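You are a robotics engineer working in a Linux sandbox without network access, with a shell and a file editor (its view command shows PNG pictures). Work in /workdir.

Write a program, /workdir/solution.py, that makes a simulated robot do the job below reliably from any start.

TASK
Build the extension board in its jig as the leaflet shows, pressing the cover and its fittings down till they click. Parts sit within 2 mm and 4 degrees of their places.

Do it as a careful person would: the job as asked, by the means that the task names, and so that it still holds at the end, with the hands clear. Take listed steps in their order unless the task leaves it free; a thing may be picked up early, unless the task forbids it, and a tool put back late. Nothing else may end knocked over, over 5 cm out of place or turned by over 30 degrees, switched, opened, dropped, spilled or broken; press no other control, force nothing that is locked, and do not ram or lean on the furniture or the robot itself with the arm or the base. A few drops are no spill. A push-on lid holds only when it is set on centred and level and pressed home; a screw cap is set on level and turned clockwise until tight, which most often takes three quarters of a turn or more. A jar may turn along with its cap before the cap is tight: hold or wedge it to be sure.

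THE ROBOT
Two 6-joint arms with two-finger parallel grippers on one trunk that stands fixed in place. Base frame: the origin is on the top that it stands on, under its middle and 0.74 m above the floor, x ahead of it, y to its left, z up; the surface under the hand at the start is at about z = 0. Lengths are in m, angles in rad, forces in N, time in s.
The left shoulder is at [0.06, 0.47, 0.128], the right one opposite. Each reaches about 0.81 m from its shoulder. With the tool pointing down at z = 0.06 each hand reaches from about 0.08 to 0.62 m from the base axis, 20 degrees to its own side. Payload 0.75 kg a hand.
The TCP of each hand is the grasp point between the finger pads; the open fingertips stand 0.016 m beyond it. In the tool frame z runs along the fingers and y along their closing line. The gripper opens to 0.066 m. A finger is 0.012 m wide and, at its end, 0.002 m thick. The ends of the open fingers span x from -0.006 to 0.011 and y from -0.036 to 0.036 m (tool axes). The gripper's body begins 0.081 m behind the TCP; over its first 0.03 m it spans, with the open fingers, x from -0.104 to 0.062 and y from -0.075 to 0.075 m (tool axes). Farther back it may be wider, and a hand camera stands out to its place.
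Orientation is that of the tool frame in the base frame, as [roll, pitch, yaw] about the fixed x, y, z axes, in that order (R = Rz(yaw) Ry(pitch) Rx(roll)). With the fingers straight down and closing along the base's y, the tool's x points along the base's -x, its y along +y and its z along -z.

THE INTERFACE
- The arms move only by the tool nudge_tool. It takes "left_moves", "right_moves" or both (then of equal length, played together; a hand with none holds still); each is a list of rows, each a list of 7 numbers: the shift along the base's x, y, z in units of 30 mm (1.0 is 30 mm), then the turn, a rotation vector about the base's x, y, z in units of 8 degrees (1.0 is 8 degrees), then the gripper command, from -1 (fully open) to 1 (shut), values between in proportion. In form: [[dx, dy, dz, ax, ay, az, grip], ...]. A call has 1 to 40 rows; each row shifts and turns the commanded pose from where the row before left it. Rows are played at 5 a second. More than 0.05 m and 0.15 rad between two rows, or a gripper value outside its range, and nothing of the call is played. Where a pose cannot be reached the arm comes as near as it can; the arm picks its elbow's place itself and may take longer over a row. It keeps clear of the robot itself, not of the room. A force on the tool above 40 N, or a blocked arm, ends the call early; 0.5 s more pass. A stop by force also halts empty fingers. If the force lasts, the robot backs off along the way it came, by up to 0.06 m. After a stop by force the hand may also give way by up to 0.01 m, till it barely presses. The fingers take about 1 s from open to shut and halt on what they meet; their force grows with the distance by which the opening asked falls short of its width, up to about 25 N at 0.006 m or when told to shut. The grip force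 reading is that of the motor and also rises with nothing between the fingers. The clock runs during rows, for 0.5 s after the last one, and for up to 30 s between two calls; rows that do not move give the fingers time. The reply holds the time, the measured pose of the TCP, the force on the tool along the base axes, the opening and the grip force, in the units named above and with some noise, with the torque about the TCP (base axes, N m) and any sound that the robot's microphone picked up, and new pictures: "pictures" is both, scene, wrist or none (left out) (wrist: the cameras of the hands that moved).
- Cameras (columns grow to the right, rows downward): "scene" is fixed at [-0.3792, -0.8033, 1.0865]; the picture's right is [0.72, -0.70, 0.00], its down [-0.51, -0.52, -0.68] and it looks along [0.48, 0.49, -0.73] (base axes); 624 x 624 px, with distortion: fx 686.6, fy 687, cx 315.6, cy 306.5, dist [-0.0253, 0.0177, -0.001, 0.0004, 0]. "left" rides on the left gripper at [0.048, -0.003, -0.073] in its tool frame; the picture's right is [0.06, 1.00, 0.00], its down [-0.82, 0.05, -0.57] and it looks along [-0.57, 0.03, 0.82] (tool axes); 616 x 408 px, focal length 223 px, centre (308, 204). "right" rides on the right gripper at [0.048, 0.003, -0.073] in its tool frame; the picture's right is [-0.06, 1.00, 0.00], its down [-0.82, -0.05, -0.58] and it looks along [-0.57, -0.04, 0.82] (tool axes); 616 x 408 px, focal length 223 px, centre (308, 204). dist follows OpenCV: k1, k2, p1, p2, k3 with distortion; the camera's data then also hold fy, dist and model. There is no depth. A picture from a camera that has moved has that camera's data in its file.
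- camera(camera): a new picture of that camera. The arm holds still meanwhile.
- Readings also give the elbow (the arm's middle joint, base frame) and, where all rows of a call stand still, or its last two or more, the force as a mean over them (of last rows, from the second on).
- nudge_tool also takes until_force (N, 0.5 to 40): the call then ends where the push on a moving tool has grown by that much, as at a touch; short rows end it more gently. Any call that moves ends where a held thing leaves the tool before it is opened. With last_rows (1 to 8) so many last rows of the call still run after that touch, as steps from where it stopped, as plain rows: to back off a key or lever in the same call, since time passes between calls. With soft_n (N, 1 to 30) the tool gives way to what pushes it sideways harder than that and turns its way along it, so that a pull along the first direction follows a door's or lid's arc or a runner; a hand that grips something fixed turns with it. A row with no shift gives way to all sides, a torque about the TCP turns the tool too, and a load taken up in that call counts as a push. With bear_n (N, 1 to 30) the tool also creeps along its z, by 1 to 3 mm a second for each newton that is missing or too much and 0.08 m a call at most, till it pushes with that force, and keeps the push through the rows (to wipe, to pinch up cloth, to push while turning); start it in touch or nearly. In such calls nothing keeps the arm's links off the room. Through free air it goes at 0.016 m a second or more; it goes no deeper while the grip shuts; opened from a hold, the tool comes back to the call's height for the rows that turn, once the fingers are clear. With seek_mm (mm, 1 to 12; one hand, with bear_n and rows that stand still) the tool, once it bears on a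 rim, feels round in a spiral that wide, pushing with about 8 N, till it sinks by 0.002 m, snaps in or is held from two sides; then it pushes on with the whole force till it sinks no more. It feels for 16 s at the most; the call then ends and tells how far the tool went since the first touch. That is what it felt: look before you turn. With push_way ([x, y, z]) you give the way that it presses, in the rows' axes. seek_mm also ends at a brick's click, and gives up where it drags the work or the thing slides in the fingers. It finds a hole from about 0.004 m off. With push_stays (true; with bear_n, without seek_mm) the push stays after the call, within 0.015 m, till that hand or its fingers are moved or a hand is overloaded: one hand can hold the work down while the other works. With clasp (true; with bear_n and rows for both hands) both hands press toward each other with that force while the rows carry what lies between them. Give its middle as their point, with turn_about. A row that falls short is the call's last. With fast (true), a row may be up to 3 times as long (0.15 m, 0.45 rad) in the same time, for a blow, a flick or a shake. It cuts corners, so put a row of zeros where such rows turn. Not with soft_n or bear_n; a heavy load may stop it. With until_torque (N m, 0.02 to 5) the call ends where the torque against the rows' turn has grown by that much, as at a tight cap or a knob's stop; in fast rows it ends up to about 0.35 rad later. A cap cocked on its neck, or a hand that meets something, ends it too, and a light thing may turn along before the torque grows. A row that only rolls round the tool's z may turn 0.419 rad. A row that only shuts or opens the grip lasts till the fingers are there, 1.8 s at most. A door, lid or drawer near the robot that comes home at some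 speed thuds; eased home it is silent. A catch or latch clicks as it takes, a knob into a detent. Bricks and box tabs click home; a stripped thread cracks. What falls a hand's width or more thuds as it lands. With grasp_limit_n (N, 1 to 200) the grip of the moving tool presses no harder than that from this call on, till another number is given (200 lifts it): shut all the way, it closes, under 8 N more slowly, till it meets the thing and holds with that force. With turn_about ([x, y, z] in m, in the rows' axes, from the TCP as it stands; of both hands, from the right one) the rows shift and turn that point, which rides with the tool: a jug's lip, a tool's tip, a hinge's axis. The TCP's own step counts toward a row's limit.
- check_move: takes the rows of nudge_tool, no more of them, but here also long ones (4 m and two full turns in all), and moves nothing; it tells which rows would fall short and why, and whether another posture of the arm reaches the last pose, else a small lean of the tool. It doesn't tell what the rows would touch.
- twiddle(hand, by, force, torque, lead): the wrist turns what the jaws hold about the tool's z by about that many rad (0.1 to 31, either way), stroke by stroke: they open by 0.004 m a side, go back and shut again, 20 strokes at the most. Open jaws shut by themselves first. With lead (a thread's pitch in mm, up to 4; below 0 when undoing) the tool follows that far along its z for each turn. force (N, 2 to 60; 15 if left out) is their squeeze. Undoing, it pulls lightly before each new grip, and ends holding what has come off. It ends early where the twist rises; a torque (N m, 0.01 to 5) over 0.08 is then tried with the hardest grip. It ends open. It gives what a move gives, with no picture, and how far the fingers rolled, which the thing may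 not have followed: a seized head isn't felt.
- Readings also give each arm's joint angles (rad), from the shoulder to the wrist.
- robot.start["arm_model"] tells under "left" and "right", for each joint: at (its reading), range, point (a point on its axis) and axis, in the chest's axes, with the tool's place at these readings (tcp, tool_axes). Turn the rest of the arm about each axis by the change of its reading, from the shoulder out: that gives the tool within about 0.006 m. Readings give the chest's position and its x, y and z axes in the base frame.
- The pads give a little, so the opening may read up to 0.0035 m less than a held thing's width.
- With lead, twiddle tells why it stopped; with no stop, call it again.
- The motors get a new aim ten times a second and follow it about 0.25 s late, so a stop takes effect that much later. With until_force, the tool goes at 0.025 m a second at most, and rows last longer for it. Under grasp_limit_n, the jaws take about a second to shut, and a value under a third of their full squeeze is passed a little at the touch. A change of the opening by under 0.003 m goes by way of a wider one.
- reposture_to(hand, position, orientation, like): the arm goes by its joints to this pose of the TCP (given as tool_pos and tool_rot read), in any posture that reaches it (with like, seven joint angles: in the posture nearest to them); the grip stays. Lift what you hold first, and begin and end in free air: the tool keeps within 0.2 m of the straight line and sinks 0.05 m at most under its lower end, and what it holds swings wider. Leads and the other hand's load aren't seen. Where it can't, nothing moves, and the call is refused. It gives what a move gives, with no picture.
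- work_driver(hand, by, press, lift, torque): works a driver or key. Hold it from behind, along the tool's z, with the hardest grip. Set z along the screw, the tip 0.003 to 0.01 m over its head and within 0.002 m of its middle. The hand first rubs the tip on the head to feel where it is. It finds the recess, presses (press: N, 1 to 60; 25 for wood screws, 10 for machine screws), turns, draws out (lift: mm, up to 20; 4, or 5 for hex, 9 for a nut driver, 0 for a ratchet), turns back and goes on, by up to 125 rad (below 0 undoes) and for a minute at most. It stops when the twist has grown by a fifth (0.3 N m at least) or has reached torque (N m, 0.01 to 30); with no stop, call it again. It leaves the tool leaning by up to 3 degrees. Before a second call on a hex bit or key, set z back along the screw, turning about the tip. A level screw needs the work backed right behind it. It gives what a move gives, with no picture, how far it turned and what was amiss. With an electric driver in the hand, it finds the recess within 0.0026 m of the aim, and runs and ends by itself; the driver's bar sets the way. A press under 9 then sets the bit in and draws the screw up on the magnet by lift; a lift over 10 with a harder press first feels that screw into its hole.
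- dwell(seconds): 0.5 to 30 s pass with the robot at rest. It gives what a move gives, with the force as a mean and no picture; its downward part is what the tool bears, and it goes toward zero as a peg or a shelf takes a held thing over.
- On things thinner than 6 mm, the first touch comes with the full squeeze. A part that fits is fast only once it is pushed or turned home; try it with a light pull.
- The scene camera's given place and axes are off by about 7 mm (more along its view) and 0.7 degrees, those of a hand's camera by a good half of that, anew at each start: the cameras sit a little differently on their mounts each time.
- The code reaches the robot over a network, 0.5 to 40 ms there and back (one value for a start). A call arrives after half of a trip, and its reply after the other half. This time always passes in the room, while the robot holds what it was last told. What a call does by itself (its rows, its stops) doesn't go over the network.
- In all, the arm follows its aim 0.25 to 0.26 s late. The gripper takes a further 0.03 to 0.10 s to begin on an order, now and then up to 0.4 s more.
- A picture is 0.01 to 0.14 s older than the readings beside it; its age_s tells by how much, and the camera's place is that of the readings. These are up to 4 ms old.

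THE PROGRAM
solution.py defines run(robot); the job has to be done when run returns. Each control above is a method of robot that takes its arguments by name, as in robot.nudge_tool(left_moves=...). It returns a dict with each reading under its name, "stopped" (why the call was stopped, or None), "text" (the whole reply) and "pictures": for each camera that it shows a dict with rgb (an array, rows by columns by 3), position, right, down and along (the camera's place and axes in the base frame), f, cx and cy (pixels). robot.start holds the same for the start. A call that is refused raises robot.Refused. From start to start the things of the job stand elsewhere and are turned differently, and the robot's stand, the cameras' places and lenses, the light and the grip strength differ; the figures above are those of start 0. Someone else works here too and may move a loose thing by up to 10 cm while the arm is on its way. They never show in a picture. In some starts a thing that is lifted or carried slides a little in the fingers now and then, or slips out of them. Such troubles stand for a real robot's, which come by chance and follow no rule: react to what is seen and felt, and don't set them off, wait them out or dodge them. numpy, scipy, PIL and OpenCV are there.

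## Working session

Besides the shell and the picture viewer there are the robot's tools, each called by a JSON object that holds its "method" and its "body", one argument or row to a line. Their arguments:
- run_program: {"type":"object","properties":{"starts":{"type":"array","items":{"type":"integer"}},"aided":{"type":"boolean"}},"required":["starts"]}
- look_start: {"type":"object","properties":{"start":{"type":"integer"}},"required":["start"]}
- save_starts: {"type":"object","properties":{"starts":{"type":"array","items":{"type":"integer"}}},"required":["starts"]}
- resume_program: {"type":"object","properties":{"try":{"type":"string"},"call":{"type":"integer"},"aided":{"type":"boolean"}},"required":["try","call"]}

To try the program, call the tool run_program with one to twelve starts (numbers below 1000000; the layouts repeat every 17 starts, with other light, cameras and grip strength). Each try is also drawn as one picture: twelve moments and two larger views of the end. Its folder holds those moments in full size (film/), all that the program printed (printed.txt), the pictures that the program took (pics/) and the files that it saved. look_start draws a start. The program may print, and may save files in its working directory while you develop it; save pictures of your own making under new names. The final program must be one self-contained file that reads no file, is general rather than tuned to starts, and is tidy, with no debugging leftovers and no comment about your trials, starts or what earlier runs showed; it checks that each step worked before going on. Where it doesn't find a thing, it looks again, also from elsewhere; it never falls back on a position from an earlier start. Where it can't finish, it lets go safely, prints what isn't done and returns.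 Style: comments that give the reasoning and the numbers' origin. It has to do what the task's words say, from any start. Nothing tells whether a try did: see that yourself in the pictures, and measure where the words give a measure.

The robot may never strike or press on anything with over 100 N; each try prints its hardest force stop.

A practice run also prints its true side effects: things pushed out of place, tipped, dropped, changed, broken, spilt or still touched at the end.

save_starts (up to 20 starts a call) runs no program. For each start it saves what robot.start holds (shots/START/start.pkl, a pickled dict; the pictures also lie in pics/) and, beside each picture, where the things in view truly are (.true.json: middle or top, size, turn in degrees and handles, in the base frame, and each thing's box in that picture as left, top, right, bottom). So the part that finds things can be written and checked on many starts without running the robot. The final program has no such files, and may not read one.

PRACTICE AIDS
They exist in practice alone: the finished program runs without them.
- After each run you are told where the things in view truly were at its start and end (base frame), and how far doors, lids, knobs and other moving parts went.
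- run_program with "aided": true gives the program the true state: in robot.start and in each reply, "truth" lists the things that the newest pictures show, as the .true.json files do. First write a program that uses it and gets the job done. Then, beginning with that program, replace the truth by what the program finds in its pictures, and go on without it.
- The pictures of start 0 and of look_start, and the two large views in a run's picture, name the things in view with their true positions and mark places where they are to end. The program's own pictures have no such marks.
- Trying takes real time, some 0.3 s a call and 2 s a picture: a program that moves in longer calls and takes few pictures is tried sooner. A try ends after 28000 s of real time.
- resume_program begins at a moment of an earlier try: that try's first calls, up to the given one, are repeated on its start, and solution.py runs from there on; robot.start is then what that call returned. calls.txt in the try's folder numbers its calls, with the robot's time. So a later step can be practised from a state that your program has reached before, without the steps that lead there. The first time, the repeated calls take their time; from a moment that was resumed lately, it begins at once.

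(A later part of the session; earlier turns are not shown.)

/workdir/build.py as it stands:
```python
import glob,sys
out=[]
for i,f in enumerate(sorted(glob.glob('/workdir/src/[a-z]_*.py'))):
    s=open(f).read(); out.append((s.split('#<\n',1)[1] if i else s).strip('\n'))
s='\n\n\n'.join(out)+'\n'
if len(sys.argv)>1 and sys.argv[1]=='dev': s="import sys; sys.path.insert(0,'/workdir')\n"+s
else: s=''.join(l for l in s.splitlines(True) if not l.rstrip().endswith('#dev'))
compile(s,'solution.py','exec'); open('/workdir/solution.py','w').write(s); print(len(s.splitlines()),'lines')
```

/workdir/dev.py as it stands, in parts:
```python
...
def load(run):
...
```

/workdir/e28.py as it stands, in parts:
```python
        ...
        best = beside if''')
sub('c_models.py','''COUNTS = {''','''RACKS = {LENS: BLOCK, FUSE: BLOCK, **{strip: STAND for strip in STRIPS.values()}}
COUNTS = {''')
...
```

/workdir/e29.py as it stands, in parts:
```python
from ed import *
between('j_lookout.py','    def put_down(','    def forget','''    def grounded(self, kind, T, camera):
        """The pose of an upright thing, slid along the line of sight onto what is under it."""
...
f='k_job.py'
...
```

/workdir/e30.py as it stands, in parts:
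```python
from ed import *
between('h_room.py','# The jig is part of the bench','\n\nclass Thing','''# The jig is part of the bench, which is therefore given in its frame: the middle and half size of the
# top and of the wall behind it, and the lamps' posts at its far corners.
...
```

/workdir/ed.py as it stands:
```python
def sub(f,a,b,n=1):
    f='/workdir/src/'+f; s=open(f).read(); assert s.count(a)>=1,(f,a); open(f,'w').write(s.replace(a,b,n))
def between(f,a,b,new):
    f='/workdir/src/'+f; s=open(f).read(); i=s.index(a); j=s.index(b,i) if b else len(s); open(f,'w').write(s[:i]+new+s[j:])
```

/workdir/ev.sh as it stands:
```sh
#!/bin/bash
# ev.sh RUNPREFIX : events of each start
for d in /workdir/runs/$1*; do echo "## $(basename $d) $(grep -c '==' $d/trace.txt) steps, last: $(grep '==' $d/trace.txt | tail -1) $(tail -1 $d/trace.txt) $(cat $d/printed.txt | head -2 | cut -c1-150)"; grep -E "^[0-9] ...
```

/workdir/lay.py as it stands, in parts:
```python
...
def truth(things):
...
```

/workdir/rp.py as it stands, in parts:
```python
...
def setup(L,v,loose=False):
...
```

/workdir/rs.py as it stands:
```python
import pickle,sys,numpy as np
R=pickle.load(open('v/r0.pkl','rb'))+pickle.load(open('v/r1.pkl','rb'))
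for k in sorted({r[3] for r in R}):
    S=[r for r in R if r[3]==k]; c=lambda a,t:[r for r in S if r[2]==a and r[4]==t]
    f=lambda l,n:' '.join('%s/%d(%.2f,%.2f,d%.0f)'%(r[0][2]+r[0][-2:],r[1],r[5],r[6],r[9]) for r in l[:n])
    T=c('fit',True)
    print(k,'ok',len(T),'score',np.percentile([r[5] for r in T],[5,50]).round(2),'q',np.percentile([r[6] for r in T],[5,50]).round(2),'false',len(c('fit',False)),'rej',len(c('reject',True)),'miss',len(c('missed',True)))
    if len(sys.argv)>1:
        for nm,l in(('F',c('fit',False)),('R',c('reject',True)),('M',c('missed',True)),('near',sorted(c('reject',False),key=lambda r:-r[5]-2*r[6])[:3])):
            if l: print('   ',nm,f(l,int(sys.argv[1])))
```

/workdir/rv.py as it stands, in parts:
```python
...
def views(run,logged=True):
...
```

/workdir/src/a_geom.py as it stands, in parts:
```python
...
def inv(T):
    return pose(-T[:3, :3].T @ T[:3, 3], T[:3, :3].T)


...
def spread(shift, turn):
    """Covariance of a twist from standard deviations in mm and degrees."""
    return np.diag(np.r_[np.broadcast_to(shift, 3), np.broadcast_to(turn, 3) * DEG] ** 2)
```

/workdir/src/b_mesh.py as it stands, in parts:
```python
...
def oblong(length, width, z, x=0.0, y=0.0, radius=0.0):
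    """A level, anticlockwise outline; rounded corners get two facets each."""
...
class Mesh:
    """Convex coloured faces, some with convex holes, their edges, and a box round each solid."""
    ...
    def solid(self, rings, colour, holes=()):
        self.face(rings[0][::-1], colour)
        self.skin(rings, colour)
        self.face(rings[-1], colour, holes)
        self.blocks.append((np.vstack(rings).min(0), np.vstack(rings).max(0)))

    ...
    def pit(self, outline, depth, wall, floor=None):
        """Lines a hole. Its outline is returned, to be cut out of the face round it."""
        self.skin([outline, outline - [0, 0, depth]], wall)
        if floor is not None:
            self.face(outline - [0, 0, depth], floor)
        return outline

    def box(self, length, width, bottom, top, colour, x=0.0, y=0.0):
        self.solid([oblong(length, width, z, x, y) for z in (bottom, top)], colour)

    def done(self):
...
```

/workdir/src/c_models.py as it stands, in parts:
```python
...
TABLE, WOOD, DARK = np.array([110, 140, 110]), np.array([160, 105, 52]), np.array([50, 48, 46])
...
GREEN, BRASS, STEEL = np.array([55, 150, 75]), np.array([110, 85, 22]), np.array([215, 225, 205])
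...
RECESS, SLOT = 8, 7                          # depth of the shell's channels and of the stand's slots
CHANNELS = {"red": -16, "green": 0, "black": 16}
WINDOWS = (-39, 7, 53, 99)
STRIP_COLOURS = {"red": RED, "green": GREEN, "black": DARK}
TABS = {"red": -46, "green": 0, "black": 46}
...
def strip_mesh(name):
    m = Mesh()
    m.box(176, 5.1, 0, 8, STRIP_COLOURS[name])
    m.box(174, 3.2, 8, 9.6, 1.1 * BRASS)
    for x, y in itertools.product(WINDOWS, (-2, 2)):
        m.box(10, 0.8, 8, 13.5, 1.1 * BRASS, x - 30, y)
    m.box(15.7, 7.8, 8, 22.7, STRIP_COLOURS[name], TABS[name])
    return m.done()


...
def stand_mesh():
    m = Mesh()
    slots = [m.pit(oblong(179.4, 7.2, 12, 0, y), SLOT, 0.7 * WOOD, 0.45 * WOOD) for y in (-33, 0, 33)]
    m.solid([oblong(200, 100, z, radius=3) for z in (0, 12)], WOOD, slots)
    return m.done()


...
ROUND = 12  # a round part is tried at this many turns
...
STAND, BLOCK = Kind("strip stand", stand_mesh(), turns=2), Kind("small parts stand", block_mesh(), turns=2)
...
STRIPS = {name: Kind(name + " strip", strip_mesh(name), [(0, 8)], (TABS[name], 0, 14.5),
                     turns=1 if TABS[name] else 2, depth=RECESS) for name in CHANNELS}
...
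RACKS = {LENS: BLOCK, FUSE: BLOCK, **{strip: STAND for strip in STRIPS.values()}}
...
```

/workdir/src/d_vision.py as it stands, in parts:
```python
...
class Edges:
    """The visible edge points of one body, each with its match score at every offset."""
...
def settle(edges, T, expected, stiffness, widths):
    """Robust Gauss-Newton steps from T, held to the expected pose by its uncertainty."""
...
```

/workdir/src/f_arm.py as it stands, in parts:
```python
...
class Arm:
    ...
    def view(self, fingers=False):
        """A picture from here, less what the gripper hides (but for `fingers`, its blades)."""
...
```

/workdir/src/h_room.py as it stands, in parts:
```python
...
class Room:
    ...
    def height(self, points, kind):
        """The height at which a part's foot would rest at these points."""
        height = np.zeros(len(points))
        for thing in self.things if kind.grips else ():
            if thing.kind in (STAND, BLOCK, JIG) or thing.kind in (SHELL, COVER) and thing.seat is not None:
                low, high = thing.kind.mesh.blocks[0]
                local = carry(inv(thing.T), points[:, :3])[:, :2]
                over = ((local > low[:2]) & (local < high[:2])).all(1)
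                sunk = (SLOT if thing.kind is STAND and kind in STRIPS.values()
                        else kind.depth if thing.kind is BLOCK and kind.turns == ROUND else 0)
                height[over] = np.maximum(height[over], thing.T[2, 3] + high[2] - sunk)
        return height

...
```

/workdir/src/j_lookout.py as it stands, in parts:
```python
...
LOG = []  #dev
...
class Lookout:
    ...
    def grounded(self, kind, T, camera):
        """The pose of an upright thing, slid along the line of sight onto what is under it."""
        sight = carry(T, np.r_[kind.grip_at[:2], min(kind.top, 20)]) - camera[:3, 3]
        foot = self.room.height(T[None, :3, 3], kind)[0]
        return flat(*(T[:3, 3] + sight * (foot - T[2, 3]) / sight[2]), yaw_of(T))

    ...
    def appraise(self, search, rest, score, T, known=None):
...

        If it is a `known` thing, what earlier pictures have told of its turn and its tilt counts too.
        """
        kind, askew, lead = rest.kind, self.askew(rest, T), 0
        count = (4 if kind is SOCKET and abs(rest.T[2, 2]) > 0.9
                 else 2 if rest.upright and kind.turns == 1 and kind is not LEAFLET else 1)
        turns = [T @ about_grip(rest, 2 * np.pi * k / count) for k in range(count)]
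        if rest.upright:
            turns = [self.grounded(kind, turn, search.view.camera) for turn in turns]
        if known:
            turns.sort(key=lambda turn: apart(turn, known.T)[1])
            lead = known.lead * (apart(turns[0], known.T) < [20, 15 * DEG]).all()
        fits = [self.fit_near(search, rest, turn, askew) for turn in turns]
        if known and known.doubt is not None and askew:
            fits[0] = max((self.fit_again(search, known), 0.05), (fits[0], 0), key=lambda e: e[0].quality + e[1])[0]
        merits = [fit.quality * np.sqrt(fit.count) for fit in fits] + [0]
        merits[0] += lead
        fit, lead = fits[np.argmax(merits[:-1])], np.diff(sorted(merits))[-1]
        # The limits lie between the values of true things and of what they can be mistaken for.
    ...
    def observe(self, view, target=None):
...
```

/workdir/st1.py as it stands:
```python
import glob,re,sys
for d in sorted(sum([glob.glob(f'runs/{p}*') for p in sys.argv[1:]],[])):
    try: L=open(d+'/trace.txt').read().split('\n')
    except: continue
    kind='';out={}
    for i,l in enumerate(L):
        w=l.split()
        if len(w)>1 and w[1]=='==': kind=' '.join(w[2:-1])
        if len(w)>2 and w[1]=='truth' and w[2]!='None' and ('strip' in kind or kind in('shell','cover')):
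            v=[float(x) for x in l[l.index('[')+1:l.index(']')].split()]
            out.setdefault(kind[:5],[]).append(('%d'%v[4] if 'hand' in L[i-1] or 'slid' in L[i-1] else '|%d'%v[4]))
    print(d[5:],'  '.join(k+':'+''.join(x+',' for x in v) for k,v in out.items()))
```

```bash
cd /workdir && export OMP_NUM_THREADS=1; cat > z16.py <<'E'
import sys; from rp import *
S=pickle.load(open('v/strips.pkl','rb'))
for s in S: s[4].rgb=np.float32(s[4].rgb)
S=[s for i,s in enumerate(S) if s[3]=='stand' or i%2==0]
P0=dict(w=5.1,bw=3.2,bh=9.6,bl=174,bc=1.1,cl=10,cw=.8,cy=2,ch=13.5,cc=1.1,tl=15.7,tw=7.8,th=22.7,gloss=0.,body=1.,sw=7.2,sl=179.4,wall=.7,floor=.45,red0=205,red1=52,red2=42)
D=dict(w=.3,bw=.5,bh=.5,bl=2,bc=.2,cl=1.5,cw=.3,cy=.3,ch=1,cc=.3,tl=.3,tw=.3,th=.5,gloss=.2,body=.15,sw=.5,sl=1,wall=.2,floor=.15,red0=20,red1=10,red2=10)
def strip(name,p):
    m=Mesh(p['gloss']); c=STRIP_COLOURS[name] if name!='red' else np.array([p['red0'],p['red1'],p['red2']])
    m.box(176,p['w'],0,8,p['body']*c); m.box(p['bl'],p['bw'],8,p['bh'],p['bc']*BRASS)
    for x,y in itertools.product(WINDOWS,(-1,1)): m.box(p['cl'],p['cw'],8,p['ch'],p['cc']*BRASS,x-30,y*p['cy'])
    m.box(p['tl'],p['tw'],8,p['th'],c,TABS[name]); return m.done()
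def stand(p):
    m=Mesh(); slots=[m.pit(oblong(p['sl'],p['sw'],12,0,y),SLOT,p['wall']*WOOD,p['floor']*WOOD) for y in(-33,0,33)]
    m.solid([oblong(200,100,z,radius=3) for z in(0,12)],WOOD,slots); return m.done()
def score(p):
    M={n:strip(n,p) for n in CHANNELS}; st=stand(p); out=[]
    for run,i,n,w,v,T,others,q in S:
        sc=[(st if k=='strip stand' else NAMES[k].mesh,TT) for k,TT in others if k in('strip stand','shell') or 'strip' in k]
        e=Edges(v,[(M[n.split()[0]],np.eye(4))],T,sc,4,2.5)
        out.append(settle(e,T,T,np.linalg.inv(spread((1,1,.5),(.5,.3,.3))),(1.5,1,.7,.5)).quality)
    return np.array(out)
def show(q): return ' '.join('%s-%s %.3f'%(w[:2],n[0],np.mean([x for x,s in zip(q,S) if s[3]==w and n in s[2]])) for w in('table','stand','shell') for n in('red','green','black'))
import time; t=time.time(); p=dict(P0); q=score(p); print(show(q),time.time()-t,flush=True); f=lambda q:np.sqrt(q).mean()
for rnd in range(2):
    for k in D:
        for sg in(1,-1):
            moved=False
            while True:
                p2=dict(p); p2[k]=round(p[k]+sg*D[k],2)
                if p2[k]<0 or k=='cw' and p2[k]<.2: break
                q2=score(p2)
                if f(q2)>f(q)+.0008: p,q,moved=p2,q2,True
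                else: break
            if moved: break
        if time.time()-t>520: break
    print({k:v for k,v in p.items() if v!=P0[k]},show(q),flush=True)
E
python z16.py
```

```text
ta-r 0.518 ta-g 0.376 ta-b 0.363 st-r 0.240 st-g 0.406 st-b 0.294 sh-r 0.388 sh-g 0.446 sh-b 0.391 1.1239497661590576
{'bw': 3.7, 'bl': 172, 'ch': 14.5, 'cc': 2.0, 'tl': 15.4, 'body': 0.7, 'sw': 8.2, 'sl': 181.4, 'floor': 0.0, 'red1': 82, 'red2': 52} ta-r 0.552 ta-g 0.365 ta-b 0.394 st-r 0.423 st-g 0.473 st-b 0.409 sh-r 0.469 sh-g 0.520 sh-b 0.493
{'w': 5.4, 'bw': 3.7, 'bh': 10.6, 'bl': 172, 'bc': 0.9, 'cw': 0.5, 'cy': 1.7, 'ch': 14.5, 'cc': 2.0, 'tl': 15.4, 'tw': 7.5, 'body': 0.55, 'sw': 8.2, 'sl': 181.4, 'floor': 0.0, 'red1': 82, 'red2': 52} ta-r 0.548 ta-g 0.364 ta-b 0.414 st-r 0.435 st-g 0.485 st-b 0.431 sh-r 0.511 sh-g 0.528 sh-b 0.519
```

```bash
cd /workdir && export OMP_NUM_THREADS=1; sed -i "s/m.box(p\['tl'\],p\['tw'\],8,p\['th'\],c,TABS/m.box(p['tl'],p['tw'],8,p['th'],STRIP_COLOURS[name],TABS/; s/if p2\[k\]<0 or/if p2[k]<0 or k=='floor' and p2[k]<.29 or k=='body' and p2[k]<.69 or k[:3]=='red' or/" z16.py; python z16.py
```

```text
ta-r 0.518 ta-g 0.376 ta-b 0.363 st-r 0.240 st-g 0.406 st-b 0.294 sh-r 0.388 sh-g 0.446 sh-b 0.391 1.257861614227295
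{'bw': 3.7, 'bl': 172, 'ch': 14.5, 'cc': 2.0, 'tl': 15.4, 'body': 0.7, 'sw': 8.2, 'sl': 181.4, 'floor': 0.3} ta-r 0.551 ta-g 0.365 ta-b 0.394 st-r 0.348 st-g 0.473 st-b 0.398 sh-r 0.476 sh-g 0.520 sh-b 0.493
{'w': 5.4, 'bw': 3.7, 'bh': 10.6, 'bl': 172, 'ch': 14.5, 'cc': 2.0, 'tl': 15.4, 'th': 23.2, 'body': 0.7, 'sw': 8.2, 'sl': 181.4, 'floor': 0.3} ta-r 0.545 ta-g 0.362 ta-b 0.392 st-r 0.364 st-g 0.470 st-b 0.394 sh-r 0.514 sh-g 0.517 sh-b 0.532
```

```bash
cd /workdir && export OMP_NUM_THREADS=1; (python rp.py v/r0.pkl 027_start{26,29,30} & python rp.py v/r1.pkl 027_start{32,33,34}; wait); python rs.py 4 | grep -A4 strip | grep -v "^--" > v/before.txt; cat > e31.py <<'E'
from ed import *
between('c_models.py','    m.box(176, 5.1','    return m.done()','''    m.box(176, 5.4, 0, 8, 0.7 * STRIP_COLOURS[name])  # it lies in the shade of what it carries
    m.box(172, 3.7, 8, 10.4, 1.1 * BRASS)
    for x, y in itertools.product(WINDOWS, (-2, 2)):
        m.box(10, 0.8, 8, 14.5, 2 * BRASS, x - 30, y)
    m.box(15.4, 7.8, 8, 23, STRIP_COLOURS[name], TABS[name])
''')
sub('c_models.py','oblong(179.4, 7.2, 12, 0, y), SLOT, 0.7 * WOOD, 0.45 * WOOD','oblong(181.4, 8.2, 12, 0, y), SLOT, 0.7 * WOOD, 0.3 * WOOD')
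E
python e31.py; (python rp.py v/r0.pkl 027_start{26,29,30} & python rp.py v/r1.pkl 027_start{32,33,34}; wait); grep "strip" -A4 v/before.txt | cut -c1-200 | grep -v "^[a-z]* ok\|^pilot\|^fuse"; echo; python rs.py 4 | grep -A4 strip | cut -c1-200
```

```text
black strip ok 14 score [0.39 0.62] q [0.24 0.34] false 3 rej 0 miss 6
    F 729/84(0.33,0.45,d191) 734/95(0.35,0.40,d182) 734/96(0.35,0.36,d146)
    M 733/69(0.73,1.00,d189) 733/92(0.80,1.00,d326) 733/105(1.00,0.86,d430) 733/106(0.92,1.00,d343)
    near 732/98(0.37,0.08,d204) 726/30(0.30,0.09,d254) 733/92(0.25,0.07,d448)
green strip ok 19 score [0.53 0.6 ] q [0.31 0.38] false 0 rej 0 miss 1
    M 734/23(0.71,1.00,d299)
    near 732/21(0.27,0.17,d326) 732/53(0.35,0.06,d197)
    R 726/29(0.91,0.14,d285) 730/332(0.75,0.30,d128)
red strip ok 7 score [0.47 0.59] q [0.13 0.22] false 10 rej 1 miss 1
    F 726/51(0.27,0.40,d184) 726/52(0.26,0.43,d148) 730/47(0.32,0.24,d187) 730/48(0.30,0.27,d153)
    R 732/53(0.48,0.11,d151)
    M 732/53(0.99,1.00,d154)
    near 734/20(0.31,0.26,d363) 732/23(0.36,0.17,d335) 732/21(0.30,0.17,d325)

black strip ok 13 score [0.4 0.6] q [0.27 0.39] false 3 rej 0 miss 7
    F 729/84(0.30,0.45,d192) 734/95(0.30,0.44,d182) 734/96(0.30,0.39,d145)
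    M 730/14(0.91,1.00,d360) 733/69(0.73,1.00,d189) 733/92(0.78,1.00,d326) 733/105(1.00,0.86,d430)
    near 726/51(0.25,0.18,d177) 726/52(0.26,0.17,d138)
cover ok 29 score [0.44 0.69] q [0.44 0.63] false 3 rej 0 miss 1
--
green strip ok 19 score [0.47 0.54] q [0.27 0.42] false 0 rej 0 miss 1
    M 734/23(0.72,1.00,d299)
pilot lens ok 27 score [0.7  0.86] q [0.38 0.56] false 0 rej 2 miss 2
    R 726/29(0.91,0.15,d286) 730/332(0.75,0.30,d128)
    M 726/29(1.00,0.84,d295) 730/332(0.95,1.00,d129)
--
red strip ok 8 score [0.45 0.53] q [0.15 0.26] false 9 rej 0 miss 1
    F 730/47(0.27,0.38,d187) 730/48(0.27,0.34,d152) 732/79(0.28,0.25,d183) 732/80(0.28,0.20,d149)
    M 726/51(0.71,1.00,d163)
    near 732/23(0.30,0.22,d335) 732/21(0.25,0.22,d325) 733/17(0.27,0.10,d299)
shell ok 30 score [0.76 0.87] q [0.52 0.66] false 4 rej 0 miss 1
```

```bash
cd /workdir && export OMP_NUM_THREADS=1; cat > z13.py <<'E'
import sys; from rp import *
for a in sys.argv[1:]:
  run,calls=a.split(':'); L=dev.load(run)
  for v in views(run):
    if v.i in map(int,calls.split(',')):
        lo=setup(L,v); got=[]; J.trace=lambda *e:got.append(e); LOG.clear(); lo.observe(v)
        print(run[-2:],v.i,v.note[:2],[dev.fmt(e) for e in got if 'strip' in e[1] and 'stand' not in e[1]],'\n    true',[(k.name[0],T[:3,3].round().tolist()) for k,T in truth(v.reply['truth']) if k in STRIPS.values()])
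E
python z13.py 027_start26:51,52 027_start30:47,48 027_start32:79 027_start29:84 027_start34:95
```

```text
26 51 ('red strip', 'hover') ['(reject black strip 0 0.25 0.18 491 3.12 [423.5 -323.0 0.0])'] 
    true [('r', [454.0, -388.0, 0.0]), ('g', [44.0, -313.0, 0.0]), ('b', [200.0, -279.0, 5.0])]
26 52 ('red strip', 'close') ['(reject black strip 0 0.26 0.17 506 2.78 [424.3 -324.8 0.0])'] 
    true [('r', [454.0, -388.0, 0.0]), ('g', [44.0, -313.0, 0.0]), ('b', [200.0, -279.0, 5.0])]
30 47 ('red strip', 'hover') ['(fit red strip 0 0.27 0.38 307 1.90 [346.8 -170.1 5.4])', '(new red strip 0 0.69 [342.4 -261.9 5.9])'] 
    true [('r', [347.0, -258.0, 5.0]), ('g', [380.0, -259.0, 5.0]), ('b', [511.0, -314.0, 0.0])]
30 48 ('red strip', 'close') ['(fit red strip 0 0.27 0.34 370 0.82 [345.9 -171.1 5.2])', '(new red strip 0 0.66 [342.3 -262.3 5.7])'] 
    true [('r', [347.0, -258.0, 5.0]), ('g', [380.0, -259.0, 5.0]), ('b', [511.0, -314.0, 0.0])]
32 79 ('red strip', 'hover') ['(fit red strip 0 0.28 0.25 459 0.30 [235.7 -52.4 22.0])', '(new red strip 0 0.58 [235.1 40.3 21.9])'] 
    true [('r', [233.0, 39.0, 14.0]), ('g', [137.0, -314.0, 0.0]), ('b', [412.0, -520.0, 0.0])]
29 84 ('black strip', 'hover') ['(fit black strip 0 0.30 0.45 355 2.51 [217.0 -197.7 0.0])', '(new black strip 0 0.81 [129.0 -230.3 -0.4])'] 
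    true [('r', [284.0, -104.0, 14.0]), ('g', [300.0, -105.0, 14.0]), ('b', [132.0, -231.0, 0.0])]
34 95 ('black strip', 'hover') ['(fit black strip 0 0.30 0.44 447 4.76 [220.1 -495.8 0.0])', '(new black strip 0 0.79 [214.2 -403.6 -0.0])'] 
    true [('r', [233.0, -56.0, 14.0]), ('g', [249.0, -56.0, 14.0]), ('b', [214.0, -405.0, 0.0])]
```

```bash
cd /workdir && export OMP_NUM_THREADS=1; cat > e32.py <<'E'
from ed import *
sub('h_room.py','''                sunk = (SLOT if thing.kind is STAND and kind in STRIPS.values()
                        else kind.depth if thing.kind is BLOCK and kind.turns == ROUND else 0)
''','''                sunk = 0
                if thing.kind is RACKS.get(kind):  # a strip fits its slot only with its middle at the slot's
                    sunk = SLOT * (np.abs(local[over, 0]) < 25) if thing.kind is STAND else kind.depth
''')
sub('j_lookout.py','''            turns = [self.grounded(kind, turn, search.view.camera) for turn in turns]
''','''            turns = [self.grounded(kind, turn, search.view.camera) for turn in turns]
            turns = [turn for turn in turns if 1 < turn[2, 3] < 8] or turns  # sunk in a rack, if one is
''')
E
python e32.py; python build.py dev; python z13.py 027_start32:22,52,53 027_start30:47,48
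```

```text
2305 lines
32 22 ('survey', 'explore') ['(fit red strip 0 0.49 0.18 292 3.14 [282.1 -325.3 4.3])', '(new red strip 0 0.72 [281.3 -324.1 4.2])'] 
    true [('r', [280.0, -325.0, 5.0]), ('g', [137.0, -314.0, 0.0]), ('b', [412.0, -520.0, 0.0])]
32 52 ('red strip', 'hover') ['(fit red strip 0 0.55 0.27 393 5.42 [283.2 -324.0 5.3])', '(new red strip 0 0.88 [282.9 -322.9 5.5])', '(fit green strip 0 0.66 0.27 412 5.48 [139.7 -313.0 0.0])', '(new green strip 0 0.98 [139.3 -312.9 -0.1])'] 
    true [('r', [280.0, -325.0, 5.0]), ('g', [137.0, -314.0, 0.0]), ('b', [412.0, -520.0, 0.0])]
32 53 ('red strip', 'close') ['(fit red strip 0 0.52 0.24 457 5.20 [282.5 -323.7 5.3])', '(new red strip 0 0.81 [283.3 -322.6 5.6])'] 
    true [('r', [280.0, -325.0, 5.0]), ('g', [137.0, -314.0, 0.0]), ('b', [412.0, -520.0, 0.0])]
30 47 ('red strip', 'hover') ['(fit red strip 0 0.28 0.37 309 6.47 [346.6 -172.0 12.4])', '(new red strip 0 0.70 [342.3 -261.9 5.9])'] 
    true [('r', [347.0, -258.0, 5.0]), ('g', [380.0, -259.0, 5.0]), ('b', [511.0, -314.0, 0.0])]
30 48 ('red strip', 'close') ['(fit red strip 0 0.27 0.35 368 6.65 [342.8 -172.8 12.2])', '(new red strip 0 0.66 [342.4 -262.3 5.7])'] 
    true [('r', [347.0, -258.0, 5.0]), ('g', [380.0, -259.0, 5.0]), ('b', [511.0, -314.0, 0.0])]
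```

{"method": "run_program", "body": {
  "starts": [31,32,33,26,36,37,39,41],
  "aided": true
}}

```text
start 31: the program ran to its end; ended at 774 s after 325 calls; force stops 0; side effects: none; picture: runs/028_start31/film.png
truly, at the start (base frame, m): white lower shell middle [0.231, 0.391, 0.011], turned -77.0 degrees; red contact strip middle [0.423, -0.228, 0.012], turned -91.0 degrees; green contact strip middle [0.519, -0.47, 0.012], turned -102.0 degrees; black contact strip middle [0.166, -0.315, 0.012], turned 73.0 degrees; terminal block middle [0.434, 0.305, 0.01], turned 178.0 degrees; blue cover middle [0.404, 0.024, 0.014], turned -87.0 degrees; socket insert middle [0.226, 0.023, 0.01], turned -173.0 degrees; socket insert middle [0.135, -0.075, 0.01], turned 120.0 degrees; socket insert middle [0.355, -0.484, 0.01], turned -17.0 degrees; socket insert middle [0.607, -0.269, 0.01], turned -31.0 degrees; switch module middle [0.181, 0.131, 0.011], turned -66.0 degrees; fuse holder middle [0.353, 0.482, 0.011], turned -171.0 degrees; pilot lens middle [0.161, 0.216, 0.01], turned -111.0 degrees; leaflet middle [0.586, 0.117, 0.133], turned -88.0 degrees; strip stand middle [0.33, -0.275, 0.006], turned -90.0 degrees; small parts stand middle [0.405, 0.395, 0.007], turned -90.0 degrees
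truly, at the end (base frame, m): white lower shell middle [0.3, 0.027, 0.021], turned -90.0 degrees; blue cover middle [0.3, 0.026, 0.036], turned -90.0 degrees; socket insert middle [0.3, -0.027, 0.049], turned -90.0 degrees; socket insert middle [0.3, -0.073, 0.049], turned -90.0 degrees; socket insert middle [0.3, 0.019, 0.049], turned -90.0 degrees; socket insert middle [0.301, 0.065, 0.049], turned -90.0 degrees; switch module middle [0.301, 0.105, 0.05], turned -90.0 degrees; fuse holder middle [0.287, 0.135, 0.052], turned 160.0 degrees; pilot lens middle [0.314, 0.135, 0.051], turned 13.0 degrees; small parts stand middle [0.405, 0.395, 0.007], turned -90.0 degrees; strip stand middle [0.33, -0.275, 0.006], turned -90.0 degrees

start 32: the program ran to its end; ended at 897 s after 372 calls; force stops 0; side effects: none; picture: runs/028_start32/film.png
truly, at the start (base frame, m): white lower shell middle [0.154, 0.092, 0.011], turned 79.0 degrees; red contact strip middle [0.28, -0.325, 0.017], turned -90.0 degrees; green contact strip middle [0.137, -0.314, 0.012], turned -136.0 degrees; black contact strip middle [0.412, -0.52, 0.012], turned -156.0 degrees; terminal block middle [0.409, 0.161, 0.01], turned 70.0 degrees; blue cover middle [0.378, -0.008, 0.014], turned -80.0 degrees; socket insert middle [0.379, -0.259, 0.01], turned -89.0 degrees; socket insert middle [0.455, -0.338, 0.01], turned -148.0 degrees; socket insert middle [0.282, -0.474, 0.01], turned 109.0 degrees; socket insert middle [0.547, -0.379, 0.01], turned -2.0 degrees; switch module middle [0.323, 0.488, 0.011], turned -160.0 degrees; fuse holder middle [0.349, 0.153, 0.011], turned -163.0 degrees; pilot lens middle [0.075, 0.316, 0.01], turned -32.0 degrees; leaflet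 middle [0.557, -0.03, 0.133], turned -87.0 degrees; strip stand middle [0.28, -0.325, 0.006], turned -90.0 degrees; small parts stand middle [0.355, 0.345, 0.007], turned -90.0 degrees
truly, at the end (base frame, m): white lower shell middle [0.25, -0.023, 0.021], turned -90.0 degrees; blue cover middle [0.25, -0.024, 0.036], turned -90.0 degrees; socket insert middle [0.251, -0.123, 0.049], turned -90.0 degrees; socket insert middle [0.251, -0.077, 0.049], turned -90.0 degrees; socket insert middle [0.25, -0.031, 0.049], turned -90.0 degrees; socket insert middle [0.25, 0.015, 0.049], turned -90.0 degrees; switch module middle [0.251, 0.055, 0.05], turned -90.0 degrees; fuse holder middle [0.237, 0.085, 0.052], turned 140.0 degrees; pilot lens middle [0.264, 0.085, 0.051], turned 119.0 degrees; small parts stand middle [0.355, 0.345, 0.007], turned -90.0 degrees; strip stand middle [0.279, -0.325, 0.006], turned -90.0 degrees

start 33: the program ran to its end; ended at 876 s after 372 calls; force stops 0; side effects: none; picture: runs/028_start33/film.png
truly, at the start (base frame, m): white lower shell middle [0.338, 0.358, 0.011], turned -91.0 degrees; red contact strip middle [0.339, -0.282, 0.017], turned -72.0 degrees; green contact strip middle [0.37, -0.271, 0.017], turned -72.0 degrees; black contact strip middle [0.308, -0.292, 0.017], turned -72.0 degrees; terminal block middle [0.592, 0.355, 0.01], turned 106.0 degrees; blue cover middle [0.446, 0.001, 0.014], turned -92.0 degrees; socket insert middle [0.145, -0.107, 0.01], turned -130.0 degrees; socket insert middle [0.553, -0.195, 0.01], turned -11.0 degrees; socket insert middle [0.606, -0.401, 0.01], turned 34.0 degrees; socket insert middle [0.284, -0.452, 0.01], turned 39.0 degrees;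 switch module middle [0.456, 0.347, 0.011], turned 27.0 degrees; fuse holder middle [0.384, 0.192, 0.011], turned 7.0 degrees; pilot lens middle [0.148, 0.242, 0.01], turned 136.0 degrees; strip stand middle [0.339, -0.282, 0.006], turned -72.0 degrees; leaflet middle [0.605, 0.097, 0.133], turned -89.0 degrees; small parts stand middle [0.405, 0.395, 0.007], turned -90.0 degrees
truly, at the end (base frame, m): white lower shell middle [0.3, 0.026, 0.021], turned -90.0 degrees; blue cover middle [0.3, 0.025, 0.036], turned -90.0 degrees; socket insert middle [0.301, -0.074, 0.049], turned -90.0 degrees; socket insert middle [0.3, 0.064, 0.049], turned -90.0 degrees; socket insert middle [0.3, 0.018, 0.049], turned -90.0 degrees; socket insert middle [0.3, -0.028, 0.049], turned -90.0 degrees; switch module middle [0.301, 0.104, 0.051], turned -90.0 degrees; fuse holder middle [0.287, 0.134, 0.052], turned -57.0 degrees; pilot lens middle [0.314, 0.134, 0.051], turned -99.0 degrees; small parts stand middle [0.405, 0.395, 0.007], turned -90.0 degrees; strip stand middle [0.336, -0.283, 0.006], turned -72.0 degrees

start 26: the program ran to its end; ended at 1105 s after 432 calls; force stops 0; side effects: none; picture: runs/028_start26/film.png
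truly, at the start (base frame, m): white lower shell middle [0.222, 0.357, 0.011], turned 83.0 degrees; red contact strip middle [0.454, -0.388, 0.012], turned -66.0 degrees; green contact strip middle [0.044, -0.313, 0.012], turned -110.0 degrees; black contact strip middle [0.2, -0.279, 0.017], turned -89.0 degrees; terminal block middle [0.112, 0.066, 0.01], turned -21.0 degrees; blue cover middle [0.325, 0.022, 0.014], turned 93.0 degrees; socket insert middle [0.104, -0.024, 0.01], turned 165.0 degrees; socket insert middle [0.42, -0.245, 0.01], turned 159.0 degrees; socket insert middle [0.364, -0.378, 0.01], turned 78.0 degrees; socket insert middle [0.207, -0.445, 0.01], turned 154.0 degrees; switch module middle [0.352, 0.284, 0.011], turned 169.0 degrees; fuse holder middle [0.313, 0.184, 0.011], turned -114.0 degrees; pilot lens middle [0.425, 0.266, 0.01], turned -70.0 degrees; strip stand middle [0.233, -0.278, 0.006], turned -89.0 degrees; leaflet middle [0.499, 0.025, 0.133], turned -90.0 degrees; small parts stand middle [0.305, 0.395, 0.007], turned -90.0 degrees
truly, at the end (base frame, m): white lower shell middle [0.2, 0.026, 0.021], turned -90.0 degrees; blue cover middle [0.2, 0.025, 0.036], turned -90.0 degrees; socket insert middle [0.2, -0.028, 0.049], turned -90.0 degrees; socket insert middle [0.2, 0.018, 0.049], turned -90.0 degrees; socket insert middle [0.2, -0.074, 0.049], turned -90.0 degrees; socket insert middle [0.2, 0.064, 0.049], turned -90.0 degrees; switch module middle [0.2, 0.104, 0.05], turned -90.0 degrees; fuse holder middle [0.186, 0.134, 0.052], turned 91.0 degrees; pilot lens middle [0.213, 0.134, 0.051], turned -142.0 degrees; small parts stand middle [0.305, 0.395, 0.007], turned -90.0 degrees; strip stand middle [0.23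, -0.279, 0.006], turned -89.0 degrees

start 36: the program ran to its end; ended at 824 s after 367 calls; force stops 0; side effects: none; picture: runs/028_start36/film.png
truly, at the start (base frame, m): white lower shell middle [0.222, 0.3, 0.011], turned -101.0 degrees; red contact strip middle [0.371, -0.49, 0.012], turned -21.0 degrees; green contact strip middle [0.363, -0.275, 0.017], turned -90.0 degrees; black contact strip middle [0.085, -0.266, 0.012], turned 75.0 degrees; terminal block middle [0.201, 0.082, 0.01], turned 115.0 degrees; blue cover middle [0.435, -0.025, 0.014], turned -96.0 degrees; socket insert middle [0.094, -0.072, 0.01], turned 169.0 degrees; socket insert middle [0.425, -0.224, 0.01], turned 89.0 degrees; socket insert middle [0.611, -0.305, 0.01], turned 98.0 degrees; socket insert middle [0.555, -0.24, 0.01], turned -107.0 degrees; fuse holder middle [0.365, 0.176, 0.011], turned 136.0 degrees; pilot lens middle [0.343, 0.264, 0.01], turned 51.0 degrees; strip stand middle [0.33, -0.275, 0.006], turned -90.0 degrees; leaflet middle [0.617, 0.042, 0.133], turned -89.0 degrees; small parts stand middle [0.405, 0.395, 0.007], turned -90.0 degrees
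truly, at the end (base frame, m): white lower shell middle [0.3, 0.027, 0.021], turned -90.0 degrees; blue cover middle [0.3, 0.026, 0.036], turned -90.0 degrees; socket insert middle [0.3, 0.019, 0.049], turned -90.0 degrees; socket insert middle [0.3, -0.073, 0.049], turned -90.0 degrees; socket insert middle [0.301, 0.065, 0.049], turned -90.0 degrees; socket insert middle [0.3, -0.027, 0.049], turned -90.0 degrees; switch module middle [0.301, 0.105, 0.05], turned -90.0 degrees; fuse holder middle [0.287, 0.135, 0.052], turned 116.0 degrees; pilot lens middle [0.314, 0.135, 0.051], turned 153.0 degrees; small parts stand middle [0.405, 0.395, 0.007], turned -90.0 degrees; strip stand middle [0.329, -0.275, 0.006], turned -90.0 degrees

start 37: the program ran to its end; ended at 793 s after 346 calls; force stops 0; side effects: none; picture: runs/028_start37/film.png
truly, at the start (base frame, m): white lower shell middle [0.333, 0.354, 0.011], turned -88.0 degrees; red contact strip middle [0.33, -0.275, 0.017], turned -90.0 degrees; green contact strip middle [0.363, -0.275, 0.017], turned -90.0 degrees; black contact strip middle [0.129, -0.244, 0.012], turned 106.0 degrees; terminal block middle [0.127, 0.169, 0.01], turned 163.0 degrees; blue cover middle [0.411, -0.019, 0.014], turned 96.0 degrees; socket insert middle [0.588, -0.245, 0.01], turned -81.0 degrees; socket insert middle [0.323, -0.439, 0.01], turned 41.0 degrees; socket insert middle [0.361, -0.522, 0.01], turned 166.0 degrees; socket insert middle [0.583, -0.335, 0.01], turned 47.0 degrees; switch module middle [0.401, 0.23, 0.011], turned 166.0 degrees; fuse holder middle [0.173, 0.264, 0.011], turned -30.0 degrees; pilot lens middle [0.408, 0.328, 0.01], turned 3.0 degrees; strip stand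 middle [0.33, -0.275, 0.006], turned -90.0 degrees; leaflet middle [0.621, 0.138, 0.133], turned -90.0 degrees; small parts stand middle [0.405, 0.395, 0.007], turned -90.0 degrees
truly, at the end (base frame, m): white lower shell middle [0.3, 0.026, 0.021], turned -90.0 degrees; blue cover middle [0.3, 0.025, 0.036], turned -90.0 degrees; socket insert middle [0.3, 0.064, 0.049], turned -90.0 degrees; socket insert middle [0.3, -0.028, 0.049], turned -90.0 degrees; socket insert middle [0.3, -0.074, 0.049], turned -90.0 degrees; socket insert middle [0.3, 0.018, 0.049], turned -90.0 degrees; switch module middle [0.301, 0.104, 0.05], turned -90.0 degrees; fuse holder middle [0.287, 0.134, 0.052], turned -1.0 degrees; pilot lens middle [0.314, 0.134, 0.051], turned 140.0 degrees; small parts stand middle [0.405, 0.395, 0.007], turned -90.0 degrees; strip stand middle [0.329, -0.275, 0.006], turned -90.0 degrees

start 39: the program ran to its end; ended at 930 s after 366 calls; force stops 0; side effects: none; picture: runs/028_start39/film.png
truly, at the start (base frame, m): white lower shell middle [0.331, 0.301, 0.011], turned -93.0 degrees; red contact strip middle [0.134, -0.303, 0.012], turned 90.0 degrees; green contact strip middle [0.363, -0.375, 0.017], turned -90.0 degrees; black contact strip middle [0.421, -0.517, 0.012], turned 180.0 degrees; terminal block middle [0.519, 0.222, 0.01], turned -2.0 degrees; blue cover middle [0.429, -0.076, 0.014], turned 86.0 degrees; socket insert middle [0.545, -0.38, 0.01], turned 5.0 degrees; socket insert middle [0.434, -0.278, 0.01], turned -86.0 degrees; socket insert middle [0.451, -0.382, 0.01], turned 62.0 degrees; socket insert middle [0.506, -0.564, 0.01], turned -86.0 degrees; switch module middle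 [0.199, 0.234, 0.011], turned -130.0 degrees; fuse holder middle [0.207, 0.136, 0.011], turned -52.0 degrees; pilot lens middle [0.524, 0.336, 0.01], turned -61.0 degrees; strip stand middle [0.33, -0.375, 0.006], turned -90.0 degrees; leaflet middle [0.601, -0.04, 0.133], turned -87.0 degrees; small parts stand middle [0.405, 0.295, 0.007], turned -90.0 degrees
truly, at the end (base frame, m): white lower shell middle [0.299, -0.073, 0.021], turned -90.0 degrees; blue cover middle [0.299, -0.074, 0.036], turned -90.0 degrees; socket insert middle [0.299, -0.035, 0.049], turned -90.0 degrees; socket insert middle [0.3, -0.173, 0.049], turned -90.0 degrees; socket insert middle [0.299, -0.127, 0.049], turned -90.0 degrees; socket insert middle [0.299, -0.081, 0.049], turned -90.0 degrees; switch module middle [0.3, 0.005, 0.05], turned -90.0 degrees; fuse holder middle [0.286, 0.035, 0.052], turned 161.0 degrees; pilot lens middle [0.313, 0.035, 0.051], turned -106.0 degrees; strip stand middle [0.328, -0.375, 0.006], turned -90.0 degrees; small parts stand middle [0.405, 0.295, 0.007], turned -90.0 degrees

start 41: the program ran to its end; ended at 812 s after 352 calls; force stops 0; side effects: none; picture: runs/028_start41/film.png
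truly, at the start (base frame, m): white lower shell middle [0.207, 0.357, 0.011], turned -86.0 degrees; red contact strip middle [0.23, -0.275, 0.017], turned -90.0 degrees; green contact strip middle [0.336, -0.508, 0.012], turned 171.0 degrees; black contact strip middle [0.115, -0.191, 0.012], turned -162.0 degrees; terminal block middle [0.094, 0.352, 0.01], turned -64.0 degrees; blue cover middle [0.303, 0.077, 0.014], turned -84.0 degrees; socket insert middle [0.528, -0.289, 0.01], turned 16.0 degrees; socket insert middle [0.056, -0.321, 0.01], turned -70.0 degrees; socket insert middle [0.32, -0.111, 0.01], turned 174.0 degrees; socket insert middle [0.268, -0.414, 0.01], turned -95.0 degrees; switch module middle [0.398, 0.431, 0.011], turned 64.0 degrees; fuse holder middle [0.372, 0.257, 0.011], turned 136.0 degrees; pilot lens middle [0.119, 0.173, 0.01], turned 45.0 degrees; leaflet middle [0.512, 0.025, 0.133], turned -88.0 degrees; strip stand middle [0.23, -0.275, 0.006], turned -90.0 degrees; small parts stand middle [0.305, 0.395, 0.007], turned -90.0 degrees
truly, at the end (base frame, m): white lower shell middle [0.201, 0.027, 0.021], turned -90.0 degrees; blue cover middle [0.201, 0.026, 0.036], turned -90.0 degrees; socket insert middle [0.201, 0.065, 0.049], turned -90.0 degrees; socket insert middle [0.201, 0.019, 0.049], turned -90.0 degrees; socket insert middle [0.2, -0.073, 0.049], turned -90.0 degrees; socket insert middle [0.201, -0.027, 0.049], turned -90.0 degrees; switch module middle [0.201, 0.105, 0.051], turned -90.0 degrees; fuse holder middle [0.187, 0.135, 0.052], turned -107.0 degrees; pilot lens middle [0.214, 0.135, 0.051], turned -36.0 degrees; small parts stand middle [0.305, 0.395, 0.007], turned -90.0 degrees; strip stand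 middle [0.23, -0.276, 0.006], turned -90.0 degrees
```

```bash
cd /workdir && export OMP_NUM_THREADS=1; bash ev.sh 028 12 "adrift\|EV seek"; cat > fin.py <<'E'
"""fin.py PREFIX: true state of the inner parts when last seen, relative to nominal; turn of the parts"""
import sys,glob; from rv import *
NOM={'red contact strip':(-16,-30,26),'green contact strip':(0,-30,26),'black contact strip':(16,-30,26),'terminal block':(0,92,24)}
for d in sorted(glob.glob('runs/'+sys.argv[1]+'*')):
    L=dev.load(d[5:]); last={}
    for i,(n,k,r,note) in enumerate(L):
        for t in r.get('truth') or (): last[t['name']]=(i,t)
    if not last: continue
    jig=np.array(last['blue cover'][1]['centre'][:2])*1000; jig=np.array([round(jig[0]/50)*50,round((jig[1]-25)/50)*50+25,0])
    print(d[5:],'  '.join('%s@%d %s y%d t%d'%(n[0],last[n][0],(np.array(last[n][1]['centre'])*1000-jig-NOM[n]).round().astype(int).tolist(),last[n][1]['yaw'],last[n][1]['tilt']) for n in NOM))
E
python fin.py 028; python st1.py 028
```

```text
## 028_start26 19 steps, last: 431 == end 1097.80 432 end 96.08 
66 EV slid
92 EV slid
121 EV setback black strip lift the right arm was stopped in row 6 (right hand): the held thing left the tool; the commanded pose is now the measured 
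127 lost black strip -0.26 0.93 [198.7 -281.0 5.1]
127 EV setback black strip side the black strip is not where it was
134 lost black strip -0.46 0.92 [198.6 -280.3 5.6]
134 EV setback black strip close the black strip is not where it was
199 EV setback cover descend the fingers do not get down beside the cover
243 EV slid
## 028_start31 15 steps, last: 324 == end 769.30 325 end 59.95 
15 lost socket -0.10 0.92 [243.7 272.8 0.0]
15 lost socket -0.06 1.00 [252.4 329.0 0.0]
23 lost to overlap pilot lens [159.0 218.7 0.0]
89 EV slid
## 028_start32 15 steps, last: 371 == end 889.20 372 end 70.99 
12 lost strip stand 0.18 0.62 [281.9 -324.3 0.0]
12 lost red strip -0.41 1.00 [284.9 -326.1 0.0]
28 lost to overlap pilot lens [76.6 316.2 0.0]
86 EV slid
## 028_start33 15 steps, last: 371 == end 868.30 372 end 57.93 
68 lost black strip -0.05 0.42 [312.6 -293.5 5.0]
121 EV slid
## 028_start36 15 steps, last: 366 == end 819.40 367 end 55.55 
134 EV slid
## 028_start37 15 steps, last: 345 == end 788.70 346 end 56.24 
14 lost red strip 0.26 0 [325.3 -277.5 5.0]
189 EV slid
## 028_start39 16 steps, last: 365 == end 922.20 366 end 62.06 
13 lost green strip 0.12 1.00 [369.9 -373.1 5.0]
16 lost to overlap pilot lens [527.0 340.2 0.0]
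49 EV slid
295 lost pilot lens -0.60 1.00 [522.9 341.2 0.0]
295 EV setback pilot lens hover the pilot lens is not where it was
308 EV slid
## 028_start41 16 steps, last: 351 == end 803.90 352 end 59.21 
187 lost socket -0.60 1.00 [57.2 -320.5 -0.0]
187 EV setback socket hover the socket is not where it was
028_start26 r@432 [0, 0, 0] y-90 t0  g@432 [0, -1, 0] y-90 t0  b@432 [0, 0, 0] y-90 t0  t@432 [0, 0, 0] y-90 t0
028_start31 r@325 [0, 0, 0] y-90 t0  g@325 [0, 0, 0] y90 t0  b@325 [0, 1, 0] y-90 t0  t@325 [1, 0, 0] y90 t0
028_start32 r@372 [1, 0, 0] y-90 t0  g@372 [0, 0, 0] y-90 t0  b@372 [0, 0, 0] y-90 t0  t@372 [1, 1, 0] y90 t0
028_start33 r@372 [0, -1, 0] y-90 t0  g@372 [1, 0, 0] y-90 t0  b@372 [1, 0, 0] y-90 t0  t@372 [1, 0, 0] y91 t0
028_start36 r@367 [0, 0, 0] y-90 t0  g@367 [0, 1, 0] y-90 t0  b@367 [0, 1, 0] y-90 t0  t@367 [1, 1, 0] y-90 t0
028_start37 r@346 [0, -1, 0] y-90 t0  g@346 [0, 0, 0] y-90 t0  b@346 [0, 0, 0] y-90 t0  t@346 [0, 0, 0] y90 t0
028_start39 r@366 [-1, 1, 0] y-90 t0  g@366 [-1, 1, 0] y-90 t0  b@366 [-1, 1, 0] y-90 t0  t@366 [-1, 0, 0] y90 t0
028_start41 r@352 [0, 1, 0] y-90 t0  g@352 [1, 1, 0] y-90 t0  b@352 [0, 1, 0] y-90 t0  t@352 [0, 1, 0] y-90 t0
028_start26 shell:0,0,0,|0,  red s:0,3,8,|0,  green:9,22,16,|0,  black:|0,|0,1,1,1,|0,  cover:|0,|0,|0,|0,|0,|0,|0,|0,0,0,0,|0,
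028_start31 shell:0,0,0,|0,  red s:1,0,1,|0,  green:0,1,0,|0,  black:5,1,1,|0,  cover:|0,|0,|0,|0,0,0,0,
028_start32 shell:0,0,0,|0,  red s:0,0,0,|0,  green:7,11,0,|0,  black:0,0,0,|0,  cover:|0,|0,|0,|0,0,0,0,|0,
028_start33 shell:0,0,0,|0,  red s:0,1,1,|0,  green:1,1,0,|0,  black:0,0,0,|0,  cover:|0,|0,|0,|0,0,0,1,|0,
028_start36 shell:0,0,0,|0,  red s:0,0,0,|0,  green:1,0,0,|0,  black:0,3,3,|0,  cover:|0,|0,|0,|0,0,1,1,|0,
028_start37 shell:0,0,0,|0,  red s:0,0,0,|0,  green:0,0,0,|0,  black:0,0,0,|0,  cover:|0,|0,|0,|0,0,0,0,
028_start39 shell:0,0,0,|0,  red s:8,2,1,|0,  green:1,0,0,|0,  black:0,0,0,|0,  cover:|0,|0,|0,|0,0,0,0,|0,
028_start41 shell:0,0,0,|0,  red s:0,7,7,|0,  green:0,0,0,|0,  black:0,0,0,|0,  cover:|0,|0,|0,|0,0,0,0,|0,
```

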